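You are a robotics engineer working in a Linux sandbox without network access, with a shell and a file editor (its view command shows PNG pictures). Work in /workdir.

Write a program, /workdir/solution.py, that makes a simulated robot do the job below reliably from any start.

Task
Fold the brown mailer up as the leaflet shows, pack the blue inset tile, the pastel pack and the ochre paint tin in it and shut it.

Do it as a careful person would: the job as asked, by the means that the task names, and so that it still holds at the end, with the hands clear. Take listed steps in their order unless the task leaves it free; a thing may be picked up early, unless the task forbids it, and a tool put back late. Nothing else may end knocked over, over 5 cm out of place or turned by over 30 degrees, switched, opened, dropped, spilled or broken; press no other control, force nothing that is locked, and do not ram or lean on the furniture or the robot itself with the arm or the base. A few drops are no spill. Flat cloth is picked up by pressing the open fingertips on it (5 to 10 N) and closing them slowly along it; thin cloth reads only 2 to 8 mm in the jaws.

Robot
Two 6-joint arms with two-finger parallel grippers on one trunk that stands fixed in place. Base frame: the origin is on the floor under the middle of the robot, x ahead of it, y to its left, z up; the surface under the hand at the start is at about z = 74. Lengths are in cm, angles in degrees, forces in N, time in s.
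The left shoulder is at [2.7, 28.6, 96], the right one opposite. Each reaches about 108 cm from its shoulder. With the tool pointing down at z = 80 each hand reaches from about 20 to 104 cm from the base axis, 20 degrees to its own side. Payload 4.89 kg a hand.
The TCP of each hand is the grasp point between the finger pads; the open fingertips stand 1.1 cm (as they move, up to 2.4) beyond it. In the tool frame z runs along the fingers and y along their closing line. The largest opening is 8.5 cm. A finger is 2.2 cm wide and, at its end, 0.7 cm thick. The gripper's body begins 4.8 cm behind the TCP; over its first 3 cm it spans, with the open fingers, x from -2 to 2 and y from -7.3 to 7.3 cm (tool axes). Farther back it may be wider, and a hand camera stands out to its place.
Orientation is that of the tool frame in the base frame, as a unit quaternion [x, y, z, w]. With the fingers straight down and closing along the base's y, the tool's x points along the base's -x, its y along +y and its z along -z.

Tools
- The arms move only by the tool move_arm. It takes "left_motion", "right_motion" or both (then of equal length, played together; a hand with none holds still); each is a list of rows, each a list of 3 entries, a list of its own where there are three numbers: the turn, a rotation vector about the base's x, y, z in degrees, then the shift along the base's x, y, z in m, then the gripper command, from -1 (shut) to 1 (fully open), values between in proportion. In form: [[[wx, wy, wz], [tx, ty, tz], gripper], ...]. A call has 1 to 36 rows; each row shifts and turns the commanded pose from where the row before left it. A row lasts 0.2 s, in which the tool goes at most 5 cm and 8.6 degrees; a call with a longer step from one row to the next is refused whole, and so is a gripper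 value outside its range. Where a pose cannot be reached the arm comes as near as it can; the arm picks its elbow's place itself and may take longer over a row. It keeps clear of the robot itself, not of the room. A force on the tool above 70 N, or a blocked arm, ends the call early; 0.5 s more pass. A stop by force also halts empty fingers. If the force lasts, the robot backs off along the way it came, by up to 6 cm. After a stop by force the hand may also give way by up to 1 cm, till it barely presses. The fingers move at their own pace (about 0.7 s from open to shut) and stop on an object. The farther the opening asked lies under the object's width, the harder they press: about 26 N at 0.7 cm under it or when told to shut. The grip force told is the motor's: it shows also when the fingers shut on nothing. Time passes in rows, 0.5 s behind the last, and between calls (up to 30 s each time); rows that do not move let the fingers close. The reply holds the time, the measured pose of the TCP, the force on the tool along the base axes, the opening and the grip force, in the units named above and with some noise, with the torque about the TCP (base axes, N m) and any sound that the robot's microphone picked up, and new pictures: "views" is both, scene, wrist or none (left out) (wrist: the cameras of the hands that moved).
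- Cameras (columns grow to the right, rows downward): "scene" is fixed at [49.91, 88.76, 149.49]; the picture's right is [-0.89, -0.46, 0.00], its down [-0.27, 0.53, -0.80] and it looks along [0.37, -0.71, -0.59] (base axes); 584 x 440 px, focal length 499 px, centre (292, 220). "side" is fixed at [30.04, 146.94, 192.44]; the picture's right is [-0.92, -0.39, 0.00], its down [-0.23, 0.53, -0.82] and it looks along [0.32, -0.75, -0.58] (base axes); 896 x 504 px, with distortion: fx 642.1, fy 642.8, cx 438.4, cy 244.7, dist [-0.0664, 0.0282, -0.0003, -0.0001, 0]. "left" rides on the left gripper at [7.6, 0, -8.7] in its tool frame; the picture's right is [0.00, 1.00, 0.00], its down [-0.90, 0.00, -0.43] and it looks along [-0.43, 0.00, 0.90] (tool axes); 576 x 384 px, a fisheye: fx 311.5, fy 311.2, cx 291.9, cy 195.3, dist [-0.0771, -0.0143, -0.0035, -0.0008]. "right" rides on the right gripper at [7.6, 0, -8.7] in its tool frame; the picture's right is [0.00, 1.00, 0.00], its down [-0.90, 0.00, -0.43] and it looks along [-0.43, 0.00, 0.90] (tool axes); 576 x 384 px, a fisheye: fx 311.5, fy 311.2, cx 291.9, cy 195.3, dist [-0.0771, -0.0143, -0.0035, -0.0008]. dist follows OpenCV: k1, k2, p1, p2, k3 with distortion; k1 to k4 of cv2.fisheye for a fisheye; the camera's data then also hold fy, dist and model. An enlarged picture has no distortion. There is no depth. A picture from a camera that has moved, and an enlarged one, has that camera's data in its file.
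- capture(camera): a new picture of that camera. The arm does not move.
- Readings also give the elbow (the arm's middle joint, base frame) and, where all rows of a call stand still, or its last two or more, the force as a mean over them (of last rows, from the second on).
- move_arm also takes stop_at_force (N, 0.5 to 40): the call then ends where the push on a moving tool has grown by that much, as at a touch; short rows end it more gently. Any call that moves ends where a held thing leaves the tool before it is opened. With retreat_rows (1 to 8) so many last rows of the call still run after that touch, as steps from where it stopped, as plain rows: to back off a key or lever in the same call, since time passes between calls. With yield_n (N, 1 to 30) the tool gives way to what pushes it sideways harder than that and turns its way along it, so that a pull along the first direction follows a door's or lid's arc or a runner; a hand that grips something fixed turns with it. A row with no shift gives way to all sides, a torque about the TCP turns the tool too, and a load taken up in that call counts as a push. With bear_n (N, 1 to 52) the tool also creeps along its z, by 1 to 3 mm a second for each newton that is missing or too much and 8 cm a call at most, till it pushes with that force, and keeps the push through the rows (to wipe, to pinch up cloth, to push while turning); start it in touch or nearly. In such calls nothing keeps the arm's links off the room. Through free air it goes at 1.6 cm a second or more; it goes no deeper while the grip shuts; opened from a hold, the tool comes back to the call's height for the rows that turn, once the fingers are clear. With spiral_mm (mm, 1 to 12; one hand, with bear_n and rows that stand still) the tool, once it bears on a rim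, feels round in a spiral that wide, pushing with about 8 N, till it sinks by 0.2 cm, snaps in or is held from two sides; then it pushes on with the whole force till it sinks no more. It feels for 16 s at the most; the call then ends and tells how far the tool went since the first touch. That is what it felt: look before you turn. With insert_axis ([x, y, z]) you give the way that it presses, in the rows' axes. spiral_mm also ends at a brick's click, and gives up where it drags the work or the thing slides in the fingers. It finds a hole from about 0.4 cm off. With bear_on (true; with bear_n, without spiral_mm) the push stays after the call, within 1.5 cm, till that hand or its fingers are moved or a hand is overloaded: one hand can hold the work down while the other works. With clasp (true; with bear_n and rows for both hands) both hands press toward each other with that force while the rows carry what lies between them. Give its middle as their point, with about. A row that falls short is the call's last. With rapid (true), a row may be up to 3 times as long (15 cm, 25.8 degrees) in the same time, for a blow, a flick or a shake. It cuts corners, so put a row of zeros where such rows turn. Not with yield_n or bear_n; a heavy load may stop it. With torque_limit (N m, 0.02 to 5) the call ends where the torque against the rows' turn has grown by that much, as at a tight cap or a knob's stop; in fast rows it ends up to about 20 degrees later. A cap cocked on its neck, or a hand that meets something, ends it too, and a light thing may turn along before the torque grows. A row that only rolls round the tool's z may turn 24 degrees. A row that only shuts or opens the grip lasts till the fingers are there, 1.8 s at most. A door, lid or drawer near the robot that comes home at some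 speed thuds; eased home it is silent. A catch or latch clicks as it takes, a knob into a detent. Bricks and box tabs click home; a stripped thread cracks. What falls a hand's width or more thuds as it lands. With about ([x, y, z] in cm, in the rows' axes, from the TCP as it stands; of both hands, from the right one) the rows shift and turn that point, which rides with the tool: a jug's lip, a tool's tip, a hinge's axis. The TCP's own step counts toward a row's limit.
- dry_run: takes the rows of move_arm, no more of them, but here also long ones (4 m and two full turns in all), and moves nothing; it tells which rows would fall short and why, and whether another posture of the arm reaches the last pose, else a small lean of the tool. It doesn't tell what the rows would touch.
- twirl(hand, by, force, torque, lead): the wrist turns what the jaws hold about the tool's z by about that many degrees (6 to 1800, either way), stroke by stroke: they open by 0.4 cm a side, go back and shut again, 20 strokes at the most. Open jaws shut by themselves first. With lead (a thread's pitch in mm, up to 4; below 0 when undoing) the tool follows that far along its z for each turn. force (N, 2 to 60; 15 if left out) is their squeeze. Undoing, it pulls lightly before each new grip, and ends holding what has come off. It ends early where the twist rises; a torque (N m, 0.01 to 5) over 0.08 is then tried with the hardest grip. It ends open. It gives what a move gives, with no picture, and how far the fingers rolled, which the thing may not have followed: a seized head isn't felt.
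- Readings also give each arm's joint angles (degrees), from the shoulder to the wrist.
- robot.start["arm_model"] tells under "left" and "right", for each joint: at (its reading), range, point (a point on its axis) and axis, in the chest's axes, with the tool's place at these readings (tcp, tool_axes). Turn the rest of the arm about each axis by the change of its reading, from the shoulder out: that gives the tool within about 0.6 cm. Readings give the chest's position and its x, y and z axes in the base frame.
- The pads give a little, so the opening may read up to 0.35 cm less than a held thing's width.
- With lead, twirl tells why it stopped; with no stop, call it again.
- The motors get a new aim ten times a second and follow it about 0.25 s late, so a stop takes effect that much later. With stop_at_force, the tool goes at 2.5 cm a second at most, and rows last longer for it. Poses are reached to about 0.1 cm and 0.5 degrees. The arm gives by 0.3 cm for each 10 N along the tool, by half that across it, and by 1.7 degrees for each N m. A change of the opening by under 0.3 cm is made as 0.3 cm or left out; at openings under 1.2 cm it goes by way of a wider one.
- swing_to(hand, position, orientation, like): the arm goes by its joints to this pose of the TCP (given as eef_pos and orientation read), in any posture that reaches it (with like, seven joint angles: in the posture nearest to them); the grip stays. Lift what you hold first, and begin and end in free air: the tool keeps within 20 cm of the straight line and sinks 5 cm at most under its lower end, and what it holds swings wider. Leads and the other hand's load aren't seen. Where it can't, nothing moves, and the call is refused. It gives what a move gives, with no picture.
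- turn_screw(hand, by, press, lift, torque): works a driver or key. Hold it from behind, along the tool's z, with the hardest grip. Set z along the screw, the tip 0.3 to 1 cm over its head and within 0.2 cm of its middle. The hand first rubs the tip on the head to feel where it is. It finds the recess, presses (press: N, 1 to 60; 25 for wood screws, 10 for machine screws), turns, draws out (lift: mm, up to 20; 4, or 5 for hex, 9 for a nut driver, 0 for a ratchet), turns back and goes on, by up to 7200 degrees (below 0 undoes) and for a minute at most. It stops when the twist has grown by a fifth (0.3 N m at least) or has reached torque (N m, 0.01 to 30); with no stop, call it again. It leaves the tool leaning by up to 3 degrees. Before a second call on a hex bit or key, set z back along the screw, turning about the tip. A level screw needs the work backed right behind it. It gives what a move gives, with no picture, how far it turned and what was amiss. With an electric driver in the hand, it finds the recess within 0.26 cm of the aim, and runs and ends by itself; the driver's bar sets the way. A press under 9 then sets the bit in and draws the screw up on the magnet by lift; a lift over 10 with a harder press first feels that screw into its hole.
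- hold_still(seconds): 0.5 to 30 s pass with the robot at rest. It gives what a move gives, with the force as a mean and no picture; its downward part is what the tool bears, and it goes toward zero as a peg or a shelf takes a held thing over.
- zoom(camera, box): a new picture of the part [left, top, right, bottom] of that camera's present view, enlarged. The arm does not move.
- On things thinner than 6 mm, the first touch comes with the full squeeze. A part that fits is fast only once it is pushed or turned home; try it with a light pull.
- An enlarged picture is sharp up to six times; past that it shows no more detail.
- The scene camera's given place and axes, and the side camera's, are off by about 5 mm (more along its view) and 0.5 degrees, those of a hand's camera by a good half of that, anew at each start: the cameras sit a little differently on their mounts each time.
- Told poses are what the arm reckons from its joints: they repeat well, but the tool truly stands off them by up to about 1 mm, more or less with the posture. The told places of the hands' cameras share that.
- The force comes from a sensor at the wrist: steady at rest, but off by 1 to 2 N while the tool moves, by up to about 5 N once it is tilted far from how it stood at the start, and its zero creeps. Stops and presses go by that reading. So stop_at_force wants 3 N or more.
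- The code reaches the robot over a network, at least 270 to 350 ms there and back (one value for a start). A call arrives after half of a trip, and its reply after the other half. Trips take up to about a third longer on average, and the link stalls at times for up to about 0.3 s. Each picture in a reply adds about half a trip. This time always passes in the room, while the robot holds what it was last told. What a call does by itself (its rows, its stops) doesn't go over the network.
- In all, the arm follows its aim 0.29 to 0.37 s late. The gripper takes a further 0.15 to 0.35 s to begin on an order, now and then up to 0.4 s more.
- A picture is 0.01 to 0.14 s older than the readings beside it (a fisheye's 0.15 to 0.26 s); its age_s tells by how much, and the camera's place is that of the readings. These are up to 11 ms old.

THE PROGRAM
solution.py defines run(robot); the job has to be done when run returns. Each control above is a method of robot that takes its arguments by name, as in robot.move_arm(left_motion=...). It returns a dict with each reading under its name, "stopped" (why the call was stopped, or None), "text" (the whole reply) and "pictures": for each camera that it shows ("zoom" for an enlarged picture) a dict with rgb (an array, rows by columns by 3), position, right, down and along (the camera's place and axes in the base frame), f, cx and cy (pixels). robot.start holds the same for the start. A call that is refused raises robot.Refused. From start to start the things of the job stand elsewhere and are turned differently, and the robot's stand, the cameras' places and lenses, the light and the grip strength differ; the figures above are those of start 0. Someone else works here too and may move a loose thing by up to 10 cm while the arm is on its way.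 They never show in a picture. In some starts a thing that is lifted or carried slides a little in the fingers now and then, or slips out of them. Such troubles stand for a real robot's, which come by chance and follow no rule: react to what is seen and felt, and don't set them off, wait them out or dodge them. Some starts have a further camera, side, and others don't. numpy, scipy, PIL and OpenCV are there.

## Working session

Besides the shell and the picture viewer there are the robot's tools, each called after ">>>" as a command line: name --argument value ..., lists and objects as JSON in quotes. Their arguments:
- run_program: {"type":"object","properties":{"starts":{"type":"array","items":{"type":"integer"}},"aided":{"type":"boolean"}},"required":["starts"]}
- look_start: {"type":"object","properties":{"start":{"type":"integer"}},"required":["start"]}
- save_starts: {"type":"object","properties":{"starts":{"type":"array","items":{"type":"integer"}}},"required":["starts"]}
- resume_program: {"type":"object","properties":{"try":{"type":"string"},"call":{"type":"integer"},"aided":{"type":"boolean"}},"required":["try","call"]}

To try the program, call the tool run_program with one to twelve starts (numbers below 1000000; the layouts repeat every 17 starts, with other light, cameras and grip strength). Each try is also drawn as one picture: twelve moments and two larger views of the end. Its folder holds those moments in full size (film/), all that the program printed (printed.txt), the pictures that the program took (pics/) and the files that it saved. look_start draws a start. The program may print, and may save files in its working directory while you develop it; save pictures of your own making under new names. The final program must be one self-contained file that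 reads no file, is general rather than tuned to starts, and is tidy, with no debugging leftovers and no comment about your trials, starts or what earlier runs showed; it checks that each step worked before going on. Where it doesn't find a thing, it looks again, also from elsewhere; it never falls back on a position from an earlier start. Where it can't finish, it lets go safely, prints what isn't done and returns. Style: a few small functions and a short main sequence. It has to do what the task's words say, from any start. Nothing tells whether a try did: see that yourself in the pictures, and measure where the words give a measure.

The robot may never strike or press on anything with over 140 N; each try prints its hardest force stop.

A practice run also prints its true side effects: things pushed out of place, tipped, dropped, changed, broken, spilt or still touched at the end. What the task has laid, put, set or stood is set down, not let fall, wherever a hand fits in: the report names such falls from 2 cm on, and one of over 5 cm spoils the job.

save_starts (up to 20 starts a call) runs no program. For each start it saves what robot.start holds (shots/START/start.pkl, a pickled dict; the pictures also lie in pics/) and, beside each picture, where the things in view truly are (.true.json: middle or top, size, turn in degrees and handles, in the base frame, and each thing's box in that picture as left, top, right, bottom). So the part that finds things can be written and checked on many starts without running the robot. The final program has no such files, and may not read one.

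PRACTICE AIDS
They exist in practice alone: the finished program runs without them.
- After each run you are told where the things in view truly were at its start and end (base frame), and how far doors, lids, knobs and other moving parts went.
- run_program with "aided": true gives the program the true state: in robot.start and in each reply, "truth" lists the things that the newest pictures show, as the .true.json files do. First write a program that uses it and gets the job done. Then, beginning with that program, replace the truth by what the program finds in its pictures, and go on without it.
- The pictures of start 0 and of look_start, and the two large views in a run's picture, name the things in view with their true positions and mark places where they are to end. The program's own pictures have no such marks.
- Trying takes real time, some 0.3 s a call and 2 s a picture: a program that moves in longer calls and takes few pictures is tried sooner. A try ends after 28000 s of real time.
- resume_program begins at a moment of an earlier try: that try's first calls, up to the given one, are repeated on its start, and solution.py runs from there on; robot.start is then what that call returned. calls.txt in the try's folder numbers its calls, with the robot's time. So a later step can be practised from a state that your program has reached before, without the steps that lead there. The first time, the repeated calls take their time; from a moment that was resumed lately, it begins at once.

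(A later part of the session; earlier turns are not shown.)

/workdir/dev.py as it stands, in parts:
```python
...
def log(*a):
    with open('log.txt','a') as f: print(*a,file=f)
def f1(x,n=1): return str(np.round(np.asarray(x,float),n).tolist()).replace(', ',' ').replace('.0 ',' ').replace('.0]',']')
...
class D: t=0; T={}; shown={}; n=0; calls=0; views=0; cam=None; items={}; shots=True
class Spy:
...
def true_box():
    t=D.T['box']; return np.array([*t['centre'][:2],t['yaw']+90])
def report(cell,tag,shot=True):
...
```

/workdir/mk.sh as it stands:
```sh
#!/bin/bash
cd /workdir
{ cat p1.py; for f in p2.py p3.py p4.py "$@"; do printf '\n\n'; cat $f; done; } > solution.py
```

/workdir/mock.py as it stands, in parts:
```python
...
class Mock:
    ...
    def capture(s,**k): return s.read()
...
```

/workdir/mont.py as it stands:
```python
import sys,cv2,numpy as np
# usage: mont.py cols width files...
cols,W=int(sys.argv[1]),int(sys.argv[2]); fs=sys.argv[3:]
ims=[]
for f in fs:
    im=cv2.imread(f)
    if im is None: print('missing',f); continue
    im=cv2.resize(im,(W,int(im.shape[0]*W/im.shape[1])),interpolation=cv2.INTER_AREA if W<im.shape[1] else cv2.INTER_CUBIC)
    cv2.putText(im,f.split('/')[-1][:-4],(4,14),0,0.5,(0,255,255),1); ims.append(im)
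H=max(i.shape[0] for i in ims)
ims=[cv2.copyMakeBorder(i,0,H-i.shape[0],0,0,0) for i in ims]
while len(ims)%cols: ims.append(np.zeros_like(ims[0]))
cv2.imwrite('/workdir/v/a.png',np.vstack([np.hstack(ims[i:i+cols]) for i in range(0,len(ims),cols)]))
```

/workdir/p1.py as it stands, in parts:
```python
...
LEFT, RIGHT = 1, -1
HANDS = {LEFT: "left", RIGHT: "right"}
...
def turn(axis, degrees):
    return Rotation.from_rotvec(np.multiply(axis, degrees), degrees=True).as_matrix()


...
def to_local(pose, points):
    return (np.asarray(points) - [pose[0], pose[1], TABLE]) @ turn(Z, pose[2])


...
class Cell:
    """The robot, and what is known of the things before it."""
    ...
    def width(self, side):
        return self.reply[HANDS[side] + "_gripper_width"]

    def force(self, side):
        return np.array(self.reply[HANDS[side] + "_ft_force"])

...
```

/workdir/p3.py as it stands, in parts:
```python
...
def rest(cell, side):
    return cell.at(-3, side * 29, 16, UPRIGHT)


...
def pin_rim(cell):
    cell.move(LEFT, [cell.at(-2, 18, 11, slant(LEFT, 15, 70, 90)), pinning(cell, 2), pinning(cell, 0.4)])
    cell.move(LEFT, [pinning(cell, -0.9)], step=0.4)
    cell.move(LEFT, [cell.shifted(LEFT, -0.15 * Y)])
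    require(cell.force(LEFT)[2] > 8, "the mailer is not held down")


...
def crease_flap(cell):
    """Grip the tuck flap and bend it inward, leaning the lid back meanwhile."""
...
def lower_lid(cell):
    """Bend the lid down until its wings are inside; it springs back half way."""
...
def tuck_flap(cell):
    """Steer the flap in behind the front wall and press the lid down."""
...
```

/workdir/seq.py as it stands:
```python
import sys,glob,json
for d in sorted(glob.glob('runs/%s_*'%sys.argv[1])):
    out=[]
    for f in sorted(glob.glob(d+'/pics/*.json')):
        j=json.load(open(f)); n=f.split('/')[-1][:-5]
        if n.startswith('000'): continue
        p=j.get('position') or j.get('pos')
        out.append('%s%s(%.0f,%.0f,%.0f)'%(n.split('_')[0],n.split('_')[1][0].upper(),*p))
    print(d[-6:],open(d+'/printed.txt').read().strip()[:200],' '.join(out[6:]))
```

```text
truly, parts that move: brown mailer left inner wall turns from 90 (shut) to 0 (open) degrees: 0 at the start, 0 to 109.6 on the way, 93.3 at the end; brown mailer left wall top turns from 90 (shut) to 0 (open) degrees: 0 at the start, -0.1 to 99.5 on the way, 86 at the end; brown mailer left front ear turns from 90 (shut) to 0 (open) degrees: -0 at the start, -7.8 to 158.5 on the way, 89.6 at the end; brown mailer left outer wall turns from 90 (shut) to 0 (open) degrees: 0 at the start, 0 to 90.4 on the way, 89.6 at the end; brown mailer right front ear turns from 90 (shut) to 0 (open) degrees: -0 at the start, -7.8 to 156.8 on the way, 89.6 at the end; brown mailer left back ear turns from 90 (shut) to 0 (open) degrees: 0 at the start, -26.3 to 149.3 on the way, 89.6 at the end; brown mailer right inner wall turns from 90 (shut) to 0 (open) degrees: 0 at the start, 0 to 109.2 on the way, 91.6 at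 the end; brown mailer right wall top turns from 90 (shut) to 0 (open) degrees: 0 at the start, -0.2 to 99.5 on the way, 87.7 at the end

start 52316: the program ran to its end; ended at 807 s after 318 calls; force stops 0; side effects: none; picture: runs/049_start52316/film.png
truly, at the start (base frame, cm): brown mailer middle [73.2, -5.9, 74.1], turned -109.0 degrees; blue inset tile middle [75.3, 31.8, 74.8], turned -60.0 degrees; brown mailer inside top [73.5, -6.0, 74.3], turned -109.0 degrees; pastel pack middle [74.8, -36.9, 74.8], turned -2.0 degrees; ochre paint tin middle [94.2, -31.0, 74.8], turned -105.0 degrees; brown mailer right inner wall middle [66.4, -25.2, 74.1], turned to 0.0 degrees (shut 90.0, open 0.0); brown mailer left front ear middle [68.5, 9.3, 74.1], turned to -0.0 degrees (shut 90.0, open 0.0); brown mailer right wall top middle [67.6, -21.9, 74.1], turned to 0.0 degrees (shut 90.0, open 0.0); brown mailer left inner wall middle [79.9, 13.4, 74.1], turned to 0.0 degrees (shut 90.0, open 0.0); brown mailer left wall top middle [78.8, 10.1, 74.1], turned to 0.0 degrees (shut 90.0, open 0.0); brown mailer right outer wall middle [68.7, -18.6, 74.1], turned to 0.0 degrees (shut 90.0, open 0.0); brown mailer left outer wall middle [77.6, 6.8, 74.1], turned to 0.0 degrees (shut 90.0, open 0.0); brown mailer right front ear middle [60.0, -14.9, 74.1], turned to -0.0 degrees (shut 90.0, open 0.0); brown mailer right back ear middle [77.8, -21.1, 74.1], turned to 0.0 degrees (shut 90.0, open 0.0); brown mailer front wall middle [64.2, -2.8, 74.1], turned to 0.0 degrees (shut 90.0, open 0.0); brown mailer right lid wing middle [87.4, -23.1, 74.1], turned to 0.0 degrees (shut 90.0, open 0.0)
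truly, at the end (base frame, cm): brown mailer middle [67.8, -4.6, 74.1], turned -91.0 degrees; blue inset tile middle [65.3, -1.6, 75.1], turned -91.0 degrees; brown mailer inside top [68.2, -4.6, 74.3], turned -91.0 degrees; pastel pack middle [68.1, -8.0, 75.1], turned -1.0 degrees; ochre paint tin middle [71.0, -1.6, 75.1], turned -124.0 degrees; brown mailer right wall top middle [67.6, -14.7, 80.4], turned to 92.0 degrees (shut 90.0, open 0.0); brown mailer left wall top middle [68.1, 5.4, 80.4], turned to 91.0 degrees (shut 90.0, open 0.0); brown mailer right outer wall middle [67.6, -15.0, 77.3], turned to 89.6 degrees (shut 90.0, open 0.0); brown mailer right front ear middle [64.0, -14.6, 77.2], turned to 89.6 degrees (shut 90.0, open 0.0); brown mailer left outer wall middle [68.1, 5.7, 77.3], turned to 89.6 degrees (shut 90.0, open 0.0); brown mailer left front ear middle [64.5, 5.4, 77.2], turned to 89.7 degrees (shut 90.0, open 0.0); brown mailer right inner wall middle [67.6, -14.3, 77.3], turned to 87.3 degrees (shut 90.0, open 0.0); brown mailer right lid wing middle [67.6, -13.6, 78.0], turned to 95.1 degrees (shut 90.0, open 0.0); brown mailer left inner wall middle [68.1, 5.0, 77.3], turned to 88.4 degrees (shut 90.0, open 0.0); brown mailer left lid wing middle [68.1, 4.4, 78.0], turned to 93.1 degrees (shut 90.0, open 0.0); brown mailer right back ear middle [71.1, -14.7, 77.1], turned to 89.6 degrees (shut 90.0, open 0.0)
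truly, parts that move: brown mailer right inner wall turns from 90 (shut) to 0 (open) degrees: 0 at the start, 0 to 109.8 on the way, 87.3 at the end; brown mailer left front ear turns from 90 (shut) to 0 (open) degrees: -0 at the start, -10 to 164.3 on the way, 89.7 at the end; brown mailer right wall top turns from 90 (shut) to 0 (open) degrees: 0 at the start, -0.2 to 99.6 on the way, 92 at the end; brown mailer left inner wall turns from 90 (shut) to 0 (open) degrees: 0 at the start, 0 to 109.9 on the way, 88.4 at the end; brown mailer left wall top turns from 90 (shut) to 0 (open) degrees: 0 at the start, -0.2 to 98.9 on the way, 91 at the end; brown mailer right outer wall turns from 90 (shut) to 0 (open) degrees: 0 at the start, 0 to 90.4 on the way, 89.6 at the end; brown mailer left outer wall turns from 90 (shut) to 0 (open) degrees: 0 at the start, 0 to 90.4 on the way, 89.6 at the end; brown mailer right front ear turns from 90 (shut) to 0 (open) degrees: -0 at the start, -10 to 155.4 on the way, 89.6 at the end
```

```bash
cd /workdir
python3 seq.py 049 | sed 's/ [0-9]*[LR](6[56],-\?22,11[23])//g' | grep -E "5230[89]"; for s in 52308 52309 52307; do echo "== $s"; python3 - $s <<'E'
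import sys
L=[l.split() for l in open(f'/workdir/runs/049_start{sys.argv[1]}/calls.txt')]
k=[i for i,l in enumerate(L) if l[3]=='capture']
a=[i for i in k if i<len(L)-40][-1]
print(' '.join('%s:%.1f%s'%(l[0],float(l[1])-float(p[1]),{'move_arm':'','capture':'C','hold_still':'H'}[l[3]]) for p,l in zip(L[a-1:],L[a:])))
E
done; R=runs/049_start; ls ${R}52308/film ${R}52309/film | tr '\n' ' '; python3 mont.py 3 560 $(ls ${R}52308/pics/*.png | tail -2) $(ls ${R}52308/film/* | tail -1) $(ls ${R}52309/pics/*.png | tail -2) $(ls ${R}52309/film/* | tail -1)
```

```text
t52308 Stopped, because the mailer is not held down. Not done: shut the mailer. 013R(81,-26,92) 015R(84,-26,85) 028R(59,-39,95) 030R(60,-38,87) 160L(59,17,100) 237R(70,-43,92) 239R(73,-45,85) 252R(59,-6,106) 255L(68,28,96) 257L(68,28,88) 270L(59,-2,107) 273R(63,-53,95) 275R(64,-52,87) 288R(59,-6,107) 360L(64,21,95)
t52309  013R(62,-37,92) 015R(65,-36,85) 028R(57,-32,95) 030R(58,-31,87) 044L(76,31,96) 046L(76,31,88) 157L(58,17,100) 233R(66,-36,92) 235R(69,-36,84) 248R(59,-7,106) 251L(75,42,96) 253L(75,41,88) 266L(59,-3,106) 269R(57,-45,95) 271R(59,-45,87) 284R(59,-6,107) 355L(64,20,95)
== 52308
245:0.3C 246:3.8 247:2.9 248:1.7 249:1.2 250:4.5 251:2.1 252:1.2 253:5.1 254:4.9H 255:2.9 256:1.7 257:3.2 258:2.9 259:4.0 260:4.5 261:7.9H 262:6.0 263:3.7 264:2.7 265:1.7 266:1.2 267:1.7 268:2.5 269:5.4 270:2.0 271:1.1 272:5.2 273:4.9H 274:3.8 275:1.5 276:3.3 277:3.0 278:4.8 279:4.5 280:7.8H 281:5.2 282:3.7 283:1.7 284:2.6 285:5.6 286:1.7 287:1.1 288:4.7 289:1.9 290:1.1 291:6.0 292:7.8H 293:3.2 294:2.1 295:1.8 296:4.5 297:8.3 298:1.8H 299:2.3 300:4.1 301:7.0 302:1.9 303:2.9 304:4.2 305:6.8H 306:2.2 307:3.9 308:2.4 309:3.8H 310:0.4C 311:2.0 312:2.6 313:1.2 314:2.7 315:2.5
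== 52309
240:0.4C 241:3.1 242:2.8 243:1.8 244:1.2 245:4.6 246:2.2 247:1.2 248:5.2 249:4.8H 250:3.0 251:1.6 252:3.4 253:2.2 254:4.1 255:4.6 256:7.8H 257:5.2 258:3.7 259:2.9 260:1.7 261:1.3 262:1.6 263:2.6 264:4.6 265:2.2 266:1.3 267:5.3 268:4.8H 269:3.0 270:1.6 271:3.2 272:3.1 273:4.1 274:4.6 275:7.8H 276:5.2 277:3.8 278:1.8 279:2.6 280:5.0 281:1.8 282:1.2 283:4.8 284:2.0 285:1.2 286:6.0 287:7.8H 288:3.2 289:2.7 290:1.7 291:4.7 292:8.3 293:1.8H 294:2.4 295:4.0 296:7.0 297:2.0 298:3.0 299:4.2 300:6.9H 301:2.2 302:3.9 303:1.6 304:4.0H 305:0.3C 306:4.5
== 52307
257:0.3C 258:3.0 259:2.8 260:1.8 261:1.1 262:4.6 263:2.1 264:1.1 265:5.3 266:4.8H 267:3.0 268:1.8 269:3.1 270:2.3 271:4.1 272:4.6 273:7.8H 274:5.2 275:3.8 276:2.8 277:2.0 278:1.2 279:1.6 280:2.6 281:4.6 282:2.2 283:1.2 284:5.2 285:4.8H 286:3.0 287:1.8 288:3.4 289:2.4 290:4.1 291:4.6 292:7.8H 293:5.2 294:3.8 295:1.6 296:2.6 297:4.8 298:1.8 299:1.2 300:4.6 301:1.8 302:1.2 303:6.0 304:7.8H 305:3.2 306:1.8 307:1.8 308:4.6 309:8.4 310:1.8H 311:2.4 312:4.0 313:7.0 314:1.7 315:3.0 316:4.2 317:6.8H 318:2.2 319:4.0 320:1.8 321:3.8H 322:0.3C 323:4.2
runs/049_start52308/film: 00_0s.png 01_29s.png 02_65s.png 03_92s.png 04_135s.png 05_186s.png 06_263s.png 07_330s.png 08_457s.png 09_568s.png 10_746s.png 11_799s.png  runs/049_start52309/film: 00_0s.png 01_26s.png 02_63s.png 03_88s.png 04_128s.png 05_175s.png 06_250s.png 07_312s.png 08_436s.png 09_540s.png 10_722s.png 11_790s.png 
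```

View /workdir/v/a.png

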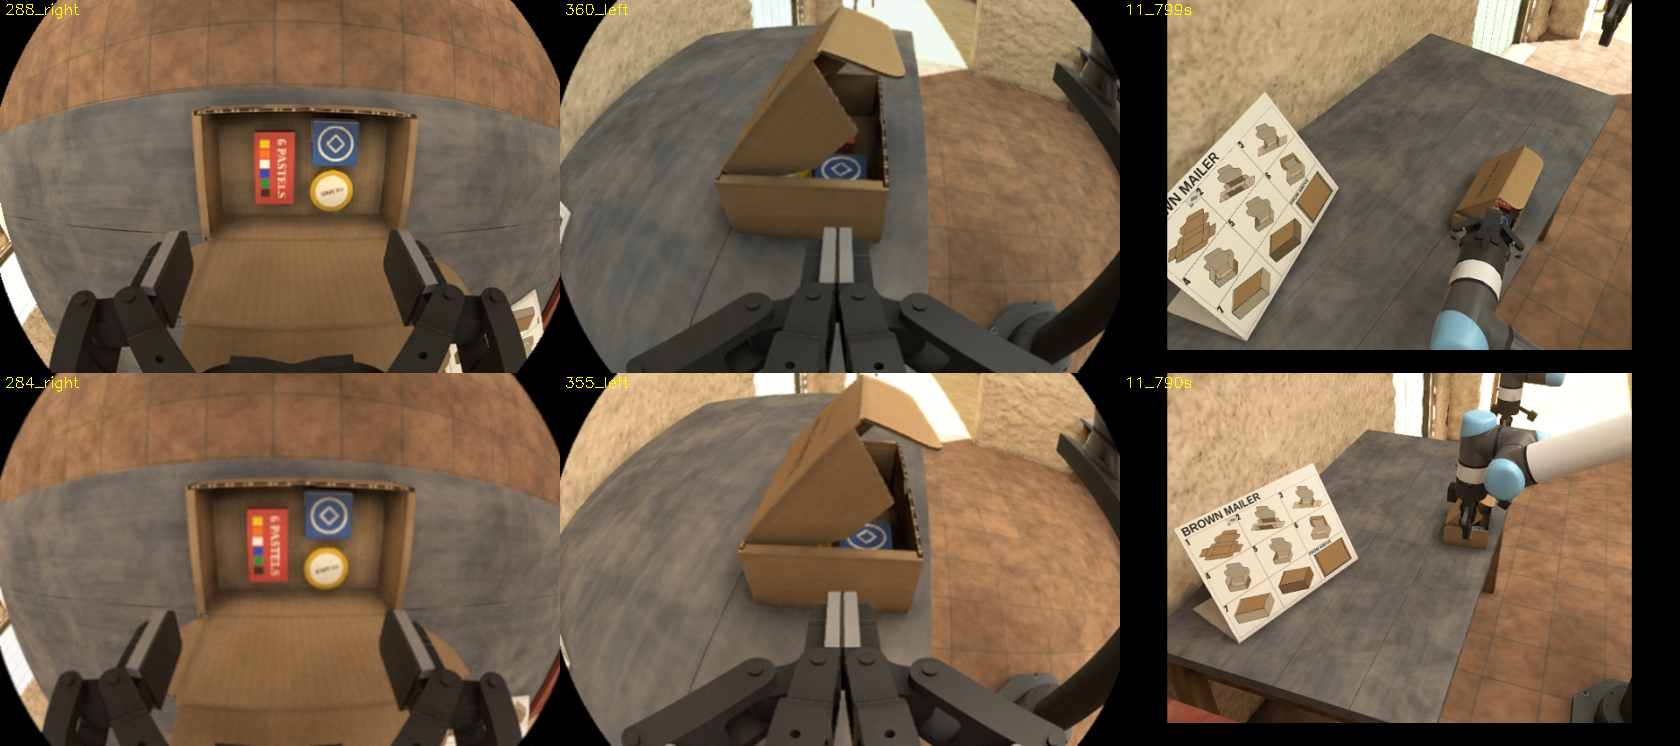

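```bash
cd /workdir && cat r.py; cat > t.py <<'E'
def resumed(robot):
    spy=Spy(robot); cell=Cell(spy)
    a,b=cell.aims[LEFT].tcp,cell.aims[RIGHT].tcp
    h=np.degrees(np.arctan2(*(a-b)[[1,0]]))-90
    cell.box=np.array([*((a+b)/2+turn(Z,h)@[3,0,0])[:2],h])
    for s in HANDS: cell.aims[s]=rest(cell,s)._replace(gap=cell.aims[s].gap)
    return cell
_call=Cell.call
def call(s,plans,options):
    r=_call(s,plans,options)
    if D.trace:
        for c in ('scene','left'): s.robot.capture(camera=c)
        tb=true_box()
        log('  c',D.calls,''.join('LR'[k<0] for k in plans),'err',f1([*to_local(s.box,tb)[:2],tb[2]-s.box[2]]),*[f"{n}={D.T[n]['now']:.0f}" for n in('B','LID','TF','F') if n in D.T],'FL',f1(s.force(LEFT),0),'FR',f1(s.force(RIGHT),0),'w',f1(s.width(RIGHT),2))
    return r
Cell.call=call; D.trace=True
def run(robot):
    cell=resumed(robot); log('box',f1(cell.box,2)); report(cell,'start')
    pin_rim(cell); crease_flap(cell); lower_lid(cell); tuck_flap(cell)
E
./mk.sh dev.py t.py
```

```text
def shot(cell,tag,cam='scene',at=(0,0,5),size=12):
    c=cell.robot.capture(camera=cam)['pictures'][cam]
    d=to_base(cell.box,at)-c['position']; z=d@c['along']; q=np.array([d@c['right'],d@c['down']])/z*c['f']+[c['cx'],c['cy']]
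    H,W=c['rgb'].shape[:2]; a=min(size*c['f']/np.linalg.norm(d),W/2-1); e=a*H/W; x=np.clip(q[0],a,W-a); y=np.clip(q[1],e,H-e)
    Image.fromarray(cell.robot.zoom(camera=cam,box=[int(x-a),int(y-e),int(x+a),int(y+e)])['pictures']['zoom']['rgb']).save(f's{D.n:02d}{tag}.png'); D.n+=1
def tipat(cell,side):
    m=cell.measured(side,0); return to_local(true_box(),m.tcp+m.axes[:,2]*tip_length(cell.width(side)))
def state(cell,tag,names=('LID','wL','wR','TF','B')):
    cell.robot.capture(camera='scene')
    log(tag,*[f"{n}={D.T[n]['now']:.0f}" for n in names if n in D.T],'err'+f1([*to_local(cell.box,true_box())[:2],true_box()[2]-cell.box[2]]),*[f'{HANDS[s][0]} F{f1(cell.force(s))} tip{f1(tipat(cell,s),2)} w{cell.width(s):.2f}' for s in HANDS])
```

>>> resume_program --try "049_start52308" --call 284 --aided true

```text
start 52308: the program ran to its end; ended at 804 s after 69 calls; force stops 0; side effects: order box left side is still touched; order box left roll is still touched; picture: runs/050_start52308/film.png
truly, at the start (base frame, cm): brown mailer middle [74.4, -7.4, 74.1], turned -67.0 degrees; blue inset tile middle [75.7, 29.7, 74.8], turned -78.0 degrees; brown mailer inside top [74.8, -7.2, 74.3], turned -67.0 degrees; pastel pack middle [68.9, -33.5, 74.8], turned 30.0 degrees; ochre paint tin middle [95.7, -24.7, 74.8], turned -65.0 degrees; brown mailer left inner wall middle [66.5, 11.5, 74.1], turned to 0.0 degrees (shut 90.0, open 0.0); brown mailer left front ear middle [60.7, 0.9, 74.1], turned to -0.0 degrees (shut 90.0, open 0.0); brown mailer left wall top middle [67.8, 8.3, 74.1], turned to 0.0 degrees (shut 90.0, open 0.0); brown mailer left outer wall middle [69.2, 5.1, 74.1], turned to 0.0 degrees (shut 90.0, open 0.0); brown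 mailer right front ear middle [70.7, -22.9, 74.1], turned to -0.0 degrees (shut 90.0, open 0.0); brown mailer left back ear middle [78.1, 8.1, 74.1], turned to 0.0 degrees (shut 90.0, open 0.0); brown mailer front wall middle [65.6, -11.0, 74.1], turned to 0.0 degrees (shut 90.0, open 0.0); brown mailer right wall top middle [81.0, -23.0, 74.1], turned to 0.0 degrees (shut 90.0, open 0.0); brown mailer right outer wall middle [79.6, -19.8, 74.1], turned to 0.0 degrees (shut 90.0, open 0.0); brown mailer right inner wall middle [82.3, -26.2, 74.1], turned to 0.0 degrees (shut 90.0, open 0.0); brown mailer back wall middle [83.2, -3.7, 74.1], turned to -0.0 degrees (shut 90.0, open 0.0)
truly, at the end (base frame, cm): brown mailer middle [67.5, -4.2, 74.1], turned -90.0 degrees; blue inset tile middle [64.9, -1.0, 75.1], turned -90.0 degrees; brown mailer inside top [67.9, -4.2, 74.3], turned -90.0 degrees; pastel pack middle [67.7, -7.4, 75.1], turned 0.0 degrees; ochre paint tin middle [70.2, -1.2, 75.1], turned -76.0 degrees; brown mailer left wall top middle [67.4, 5.8, 80.5], turned to 87.9 degrees (shut 90.0, open 0.0); brown mailer left outer wall middle [67.4, 6.2, 77.3], turned to 89.6 degrees (shut 90.0, open 0.0); brown mailer left lid wing middle [67.4, 4.9, 78.0], turned to 92.9 degrees (shut 90.0, open 0.0); brown mailer left inner wall middle [67.4, 5.5, 77.4], turned to 91.4 degrees (shut 90.0, open 0.0); brown mailer left front ear middle [63.9, 5.8, 77.2], turned to 89.6 degrees (shut 90.0, open 0.0); brown mailer left back ear middle [70.9, 5.8, 77.1], turned to 89.6 degrees (shut 90.0, open 0.0); brown mailer lid middle [67.5, -4.2, 80.4], turned to 90.3 degrees (shut 90.0, open 0.0); brown mailer tuck flap middle [61.3, -4.2, 77.4], turned to 89.3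 degrees (shut 90.0, open 0.0); brown mailer front wall middle [61.0, -4.2, 77.3], turned to 89.3 degrees (shut 90.0, open 0.0); brown mailer back wall middle [73.8, -4.2, 77.3], turned to 90.6 degrees (shut 90.0, open 0.0); brown mailer right lid wing middle [67.5, -13.2, 78.0], turned to 93.6 degrees (shut 90.0, open 0.0)
truly, parts that move: brown mailer left inner wall turns from 90 (shut) to 0 (open) degrees: 0 at the start, 0 to 109.1 on the way, 91.4 at the end; brown mailer left front ear turns from 90 (shut) to 0 (open) degrees: -0 at the start, -4.9 to 157.9 on the way, 89.6 at the end; brown mailer left wall top turns from 90 (shut) to 0 (open) degrees: 0 at the start, -0.1 to 99.4 on the way, 87.9 at the end; brown mailer left outer wall turns from 90 (shut) to 0 (open) degrees: 0 at the start, 0 to 90.4 on the way, 89.6 at the end; brown mailer right front ear turns from 90 (shut) to 0 (open) degrees: -0 at the start, -4.9 to 157.7 on the way, 89.6 at the end; brown mailer left back ear turns from 90 (shut) to 0 (open) degrees: 0 at the start, -28.7 to 146.8 on the way, 89.6 at the end; brown mailer front wall turns from 90 (shut) to 0 (open) degrees: 0 at the start, 0 to 137.1 on the way, 89.3 at the end; brown mailer right wall top turns from 90 (shut) to 0 (open) degrees: 0 at the start, -0.2 to 99.3 on the way, 91.7 at the end
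```

>>> resume_program --try "049_start52309" --call 279 --aided true

```text
start 52309: the program ran to its end; ended at 802 s after 69 calls; force stops 0; side effects: order box left side is still touched; order box left roll is still touched; picture: runs/051_start52309/film.png
truly, at the start (base frame, cm): brown mailer middle [70.6, 3.4, 74.1], turned -101.0 degrees; blue inset tile middle [83.0, 28.3, 74.8], turned -108.0 degrees; brown mailer inside top [71.0, 3.3, 74.3], turned -101.0 degrees; pastel pack middle [67.7, -28.0, 74.8], turned 19.0 degrees; ochre paint tin middle [76.9, -32.4, 74.8], turned -62.0 degrees; brown mailer right front ear middle [59.0, -7.5, 74.1], turned to -0.0 degrees (shut 90.0, open 0.0); brown mailer right inner wall middle [66.8, -16.7, 74.1], turned to 0.0 degrees (shut 90.0, open 0.0); brown mailer right wall top middle [67.5, -13.3, 74.1], turned to 0.0 degrees (shut 90.0, open 0.0); brown mailer right outer wall middle [68.1, -9.9, 74.1], turned to 0.0 degrees (shut 90.0, open 0.0); brown mailer left inner wall middle [74.4, 23.4, 74.1], turned to 0.0 degrees (shut 90.0, open 0.0); brown mailer left front ear middle [63.7, 17.8, 74.1], turned to -0.0 degrees (shut 90.0, open 0.0); brown mailer left wall top middle [73.8, 20.1, 74.1], turned to 0.0 degrees (shut 90.0, open 0.0); brown mailer left outer wall middle [73.1, 16.6, 74.1], turned to 0.0 degrees (shut 90.0, open 0.0); brown mailer right back ear middle [77.5, -11.0, 74.1], turned to 0.0 degrees (shut 90.0, open 0.0); brown mailer front wall middle [61.3, 5.1, 74.1], turned to 0.0 degrees (shut 90.0, open 0.0); brown mailer left back ear middle [82.3, 14.3, 74.1], turned to 0.0 degrees (shut 90.0, open 0.0)
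truly, at the end (base frame, cm): brown mailer middle [67.6, -4.7, 74.1], turned -89.0 degrees; blue inset tile middle [64.9, -1.8, 75.1], turned -89.0 degrees; brown mailer inside top [68.0, -4.7, 74.3], turned -89.0 degrees; pastel pack middle [68.2, -8.1, 75.1], turned 1.0 degrees; ochre paint tin middle [70.6, -1.9, 75.1], turned -75.0 degrees; brown mailer left wall top middle [67.5, 5.3, 80.5], turned to 88.9 degrees (shut 90.0, open 0.0); brown mailer left outer wall middle [67.5, 5.7, 77.3], turned to 90.1 degrees (shut 90.0, open 0.0); brown mailer left lid wing middle [67.5, 4.4, 78.1], turned to 93.2 degrees (shut 90.0, open 0.0); brown mailer left inner wall middle [67.5, 4.9, 77.4], turned to 90.5 degrees (shut 90.0, open 0.0); brown mailer left front ear middle [63.9, 5.3, 77.2], turned to 90.1 degrees (shut 90.0, open 0.0); brown mailer left back ear middle [71.0, 5.4, 77.1], turned to 89.7 degrees (shut 90.0, open 0.0); brown mailer lid middle [67.7, -4.7, 80.4], turned to 89.8 degrees (shut 90.0, open 0.0); brown mailer tuck flap middle [61.5, -4.7, 77.6], turned to 89.8 degrees (shut 90.0, open 0.0); brown mailer front wall middle [61.2, -4.7, 77.3], turned to 89.3 degrees (shut 90.0, open 0.0); brown mailer back wall middle [74.0, -4.6, 77.3], turned to 90.5 degrees (shut 90.0, open 0.0); brown mailer right lid wing middle [67.7, -13.7, 78.1], turned to 94.3 degrees (shut 90.0, open 0.0)
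truly, parts that move: brown mailer right front ear turns from 90 (shut) to 0 (open) degrees: -0 at the start, -10.5 to 156.7 on the way, 89.6 at the end; brown mailer right inner wall turns from 90 (shut) to 0 (open) degrees: 0 at the start, 0 to 109.3 on the way, 88.8 at the end; brown mailer right wall top turns from 90 (shut) to 0 (open) degrees: 0 at the start, -0.1 to 99.4 on the way, 90.3 at the end; brown mailer right outer wall turns from 90 (shut) to 0 (open) degrees: 0 at the start, 0 to 90.4 on the way, 89.6 at the end; brown mailer left inner wall turns from 90 (shut) to 0 (open) degrees: 0 at the start, 0 to 109.1 on the way, 90.5 at the end; brown mailer left front ear turns from 90 (shut) to 0 (open) degrees: -0 at the start, -10.5 to 163.8 on the way, 90.1 at the end; brown mailer left wall top turns from 90 (shut) to 0 (open) degrees: 0 at the start, -0.2 to 99.1 on the way, 88.9 at the end; brown mailer left outer wall turns from 90 (shut) to 0 (open) degrees: 0 at the start, 0 to 90.4 on the way, 90.1 at the end
```

```bash
cd /workdir && cat runs/050_*/log.txt | cut -c1-150; echo; cat runs/051_*/log.txt | cut -c1-150
```

```text
box [67.41 -3.95 0.18]
2 start  eBR=90 eFL=90 eFR=90 iL=91 iR=88 oL=90 oR=90 tL=88 tR=92 wL=93 wR=94 err[0.1 -0.1 -0.2]
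  c 5 L err [0.1 -0.1 -0.2] B=90 LID=-1 TF=-0 F=90 FL [-0 -0 -2] FR [-0 1 0] w 0.0
  c 8 L err [0.1 -0.1 -0.2] B=90 LID=-1 TF=-0 F=90 FL [1 1 14] FR [-0 1 -0] w 0.0
  c 11 L err [0.1 -0.1 -0.2] B=90 LID=-1 TF=-0 F=90 FL [0 3 15] FR [-0 0 0] w 0.0
11 pin_rim  B=90 F=90 eBL=90 err[0.1 -0.1 -0.2]
  c 14 R err [0.1 -0.1 -0.2] B=90 LID=-1 TF=-0 F=90 FL [-0 3 15] FR [-0 0 -1] w 6.07
  c 17 R err [0.1 -0.1 -0.2] B=90 LID=0 TF=-0 F=90 FL [0 3 15] FR [0 -0 -1] w 0.29
  c 20 R err [0.1 -0.1 -0.2] B=90 LID=0 TF=-0 F=90 FL [0 3 15] FR [0 -0 -1] w 0.29
  c 23 R err [0.1 -0.2 -0.2] B=85 LID=-24 TF=114 F=90 FL [2 1 15] FR [-2 1 4] w 0.31
    TF^114
  c 28 R err [0.1 -0.2 -0.2] B=91 LID=-3 TF=70 F=90 FL [2 1 15] FR [0 1 1] w 0.29
  c 31 R err [0.1 -0.3 -0.2] B=91 LID=-8 TF=67 F=90 FL [1 1 15] FR [-1 -2 -2] w 3.0
  c 34 R err [0.1 -0.3 -0.2] B=91 LID=-8 TF=67 F=90 FL [1 1 15] FR [-0 -2 -2] w 3.0
35 crease_flap  LID=-8 TF=67 err[0.1 -0.3 -0.2]
  c 38 R err [0.1 -0.3 -0.2] B=91 LID=-8 TF=67 F=90 FL [0 1 15] FR [-1 1 1] w 0.0
  c 41 R err [0.1 -0.3 -0.2] B=91 LID=74 TF=67 F=90 FL [0 1 15] FR [1 0 1] w 0.0
  c 45 R err [0.1 -0.3 -0.2] B=91 LID=43 TF=67 F=90 FL [0 1 15] FR [-0 0 0] w 0.0
46 lower_lid  LID=43 err[0.1 -0.3 -0.2]
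  c 49 R err [0.1 -0.3 -0.2] B=91 LID=43 TF=67 F=90 FL [1 1 14] FR [-0 1 0] w 0.0
  c 52 R err [0.1 -0.3 -0.2] B=89 LID=68 TF=105 F=90 FL [1 1 15] FR [-4 -1 1] w 0.0
  c 55 R err [0.1 -0.3 -0.2] B=90 LID=67 TF=102 F=90 FL [1 1 14] FR [-0 -0 -2] w 0.0
  c 58 R err [0.1 -0.3 -0.2] B=90 LID=67 TF=102 F=90 FL [0 1 15] FR [-0 0 0] w 0.0
  c 61 R err [0.1 -0.3 -0.2] B=90 LID=90 TF=89 F=89 FL [0 1 15] FR [-1 0 1] w 0.0
  c 65 R err [0.1 -0.3 -0.2] B=90 LID=90 TF=89 F=89 FL [0 1 15] FR [-0 0 -1] w 0.0
  c 68 R err [0.1 -0.3 -0.2] B=91 LID=90 TF=89 F=89 FL [0 1 15] FR [-0 1 0] w 0.0
69 tuck_flap  LID=90 TF=89 err[0.1 -0.3 -0.2]

box [67.42 -4.46 0.66]
2 start  eBL=90 eFL=90 eFR=90 iL=90 iR=89 oL=90 oR=90 tL=89 tR=90 wL=93 wR=94 err[0.2 -0 0.3]
  c 5 L err [0.2 -0 0.3] B=90 LID=-0 TF=-0 F=90 FL [-1 1 -0] FR [0 0 -0] w 0.0
  c 8 L err [0.2 -0 0.3] B=90 LID=-0 TF=-0 F=90 FL [-1 2 17] FR [0 0 -0] w 0.0
  c 11 L err [0.2 -0 0.3] B=90 LID=-0 TF=-0 F=90 FL [-3 4 17] FR [0 0 -0] w 0.0
11 pin_rim  B=90 F=90 err[0.2 -0 0.3]
  c 14 R err [0.2 -0 0.3] B=90 LID=-0 TF=-0 F=90 FL [-3 5 17] FR [-0 -0 0] w 6.01
  c 17 R err [0.2 -0 0.3] B=90 LID=0 TF=-1 F=90 FL [-3 5 17] FR [0 -0 -0] w 0.29
  c 20 R err [0.2 -0 0.3] B=90 LID=0 TF=-1 F=90 FL [-2 5 17] FR [0 -1 -0] w 0.29
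  c 23 R err [0.2 -0.1 0.3] B=85 LID=-24 TF=114 F=90 FL [-1 2 17] FR [2 -2 -1] w 0.29
    TF^114
  c 28 R err [0.2 -0.1 0.3] B=91 LID=-3 TF=70 F=90 FL [-1 2 17] FR [4 -0 -2] w 0.29
  c 31 R err [0.2 -0.1 0.3] B=91 LID=-8 TF=67 F=90 FL [-1 2 18] FR [2 -4 -6] w 2.99
  c 34 R err [0.2 -0.1 0.3] B=91 LID=-8 TF=67 F=90 FL [-1 2 18] FR [3 -3 -6] w 2.99
35 crease_flap  LID=-8 TF=67 err[0.2 -0.1 0.3]
  c 38 R err [0.2 -0.1 0.3] B=91 LID=-8 TF=67 F=90 FL [-1 2 18] FR [0 0 0] w 0.0
  c 41 R err [0.2 -0.1 0.3] B=91 LID=74 TF=67 F=90 FL [-1 2 17] FR [1 0 1] w 0.0
  c 45 R err [0.2 -0.1 0.3] B=91 LID=43 TF=67 F=90 FL [-2 2 17] FR [-0 1 0] w 0.0
46 lower_lid  LID=43 err[0.2 -0.1 0.3]
  c 49 R err [0.2 -0.1 0.3] B=91 LID=43 TF=67 F=90 FL [-1 2 18] FR [0 0 -1] w 0.0
  c 52 R err [0.2 -0.1 0.3] B=90 LID=67 TF=104 F=90 FL [-1 2 17] FR [0 -3 -3] w 0.0
  c 55 R err [0.2 -0.1 0.3] B=90 LID=66 TF=102 F=90 FL [-1 2 18] FR [3 -3 -5] w 0.0
  c 58 R err [0.2 -0.2 0.3] B=90 LID=66 TF=102 F=90 FL [-1 2 17] FR [-0 -0 -1] w 0.0
  c 61 R err [0.2 -0.2 0.3] B=90 LID=90 TF=90 F=89 FL [-1 2 17] FR [-0 -0 0] w 0.0
  c 65 R err [0.2 -0.2 0.3] B=90 LID=90 TF=90 F=89 FL [-1 2 18] FR [-0 -1 -1] w 0.0
  c 68 R err [0.2 -0.2 0.3] B=90 LID=90 TF=90 F=89 FL [-2 2 18] FR [0 0 0] w 0.0
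69 tuck_flap  LID=90 TF=90 err[0.2 -0.2 0.3]
```

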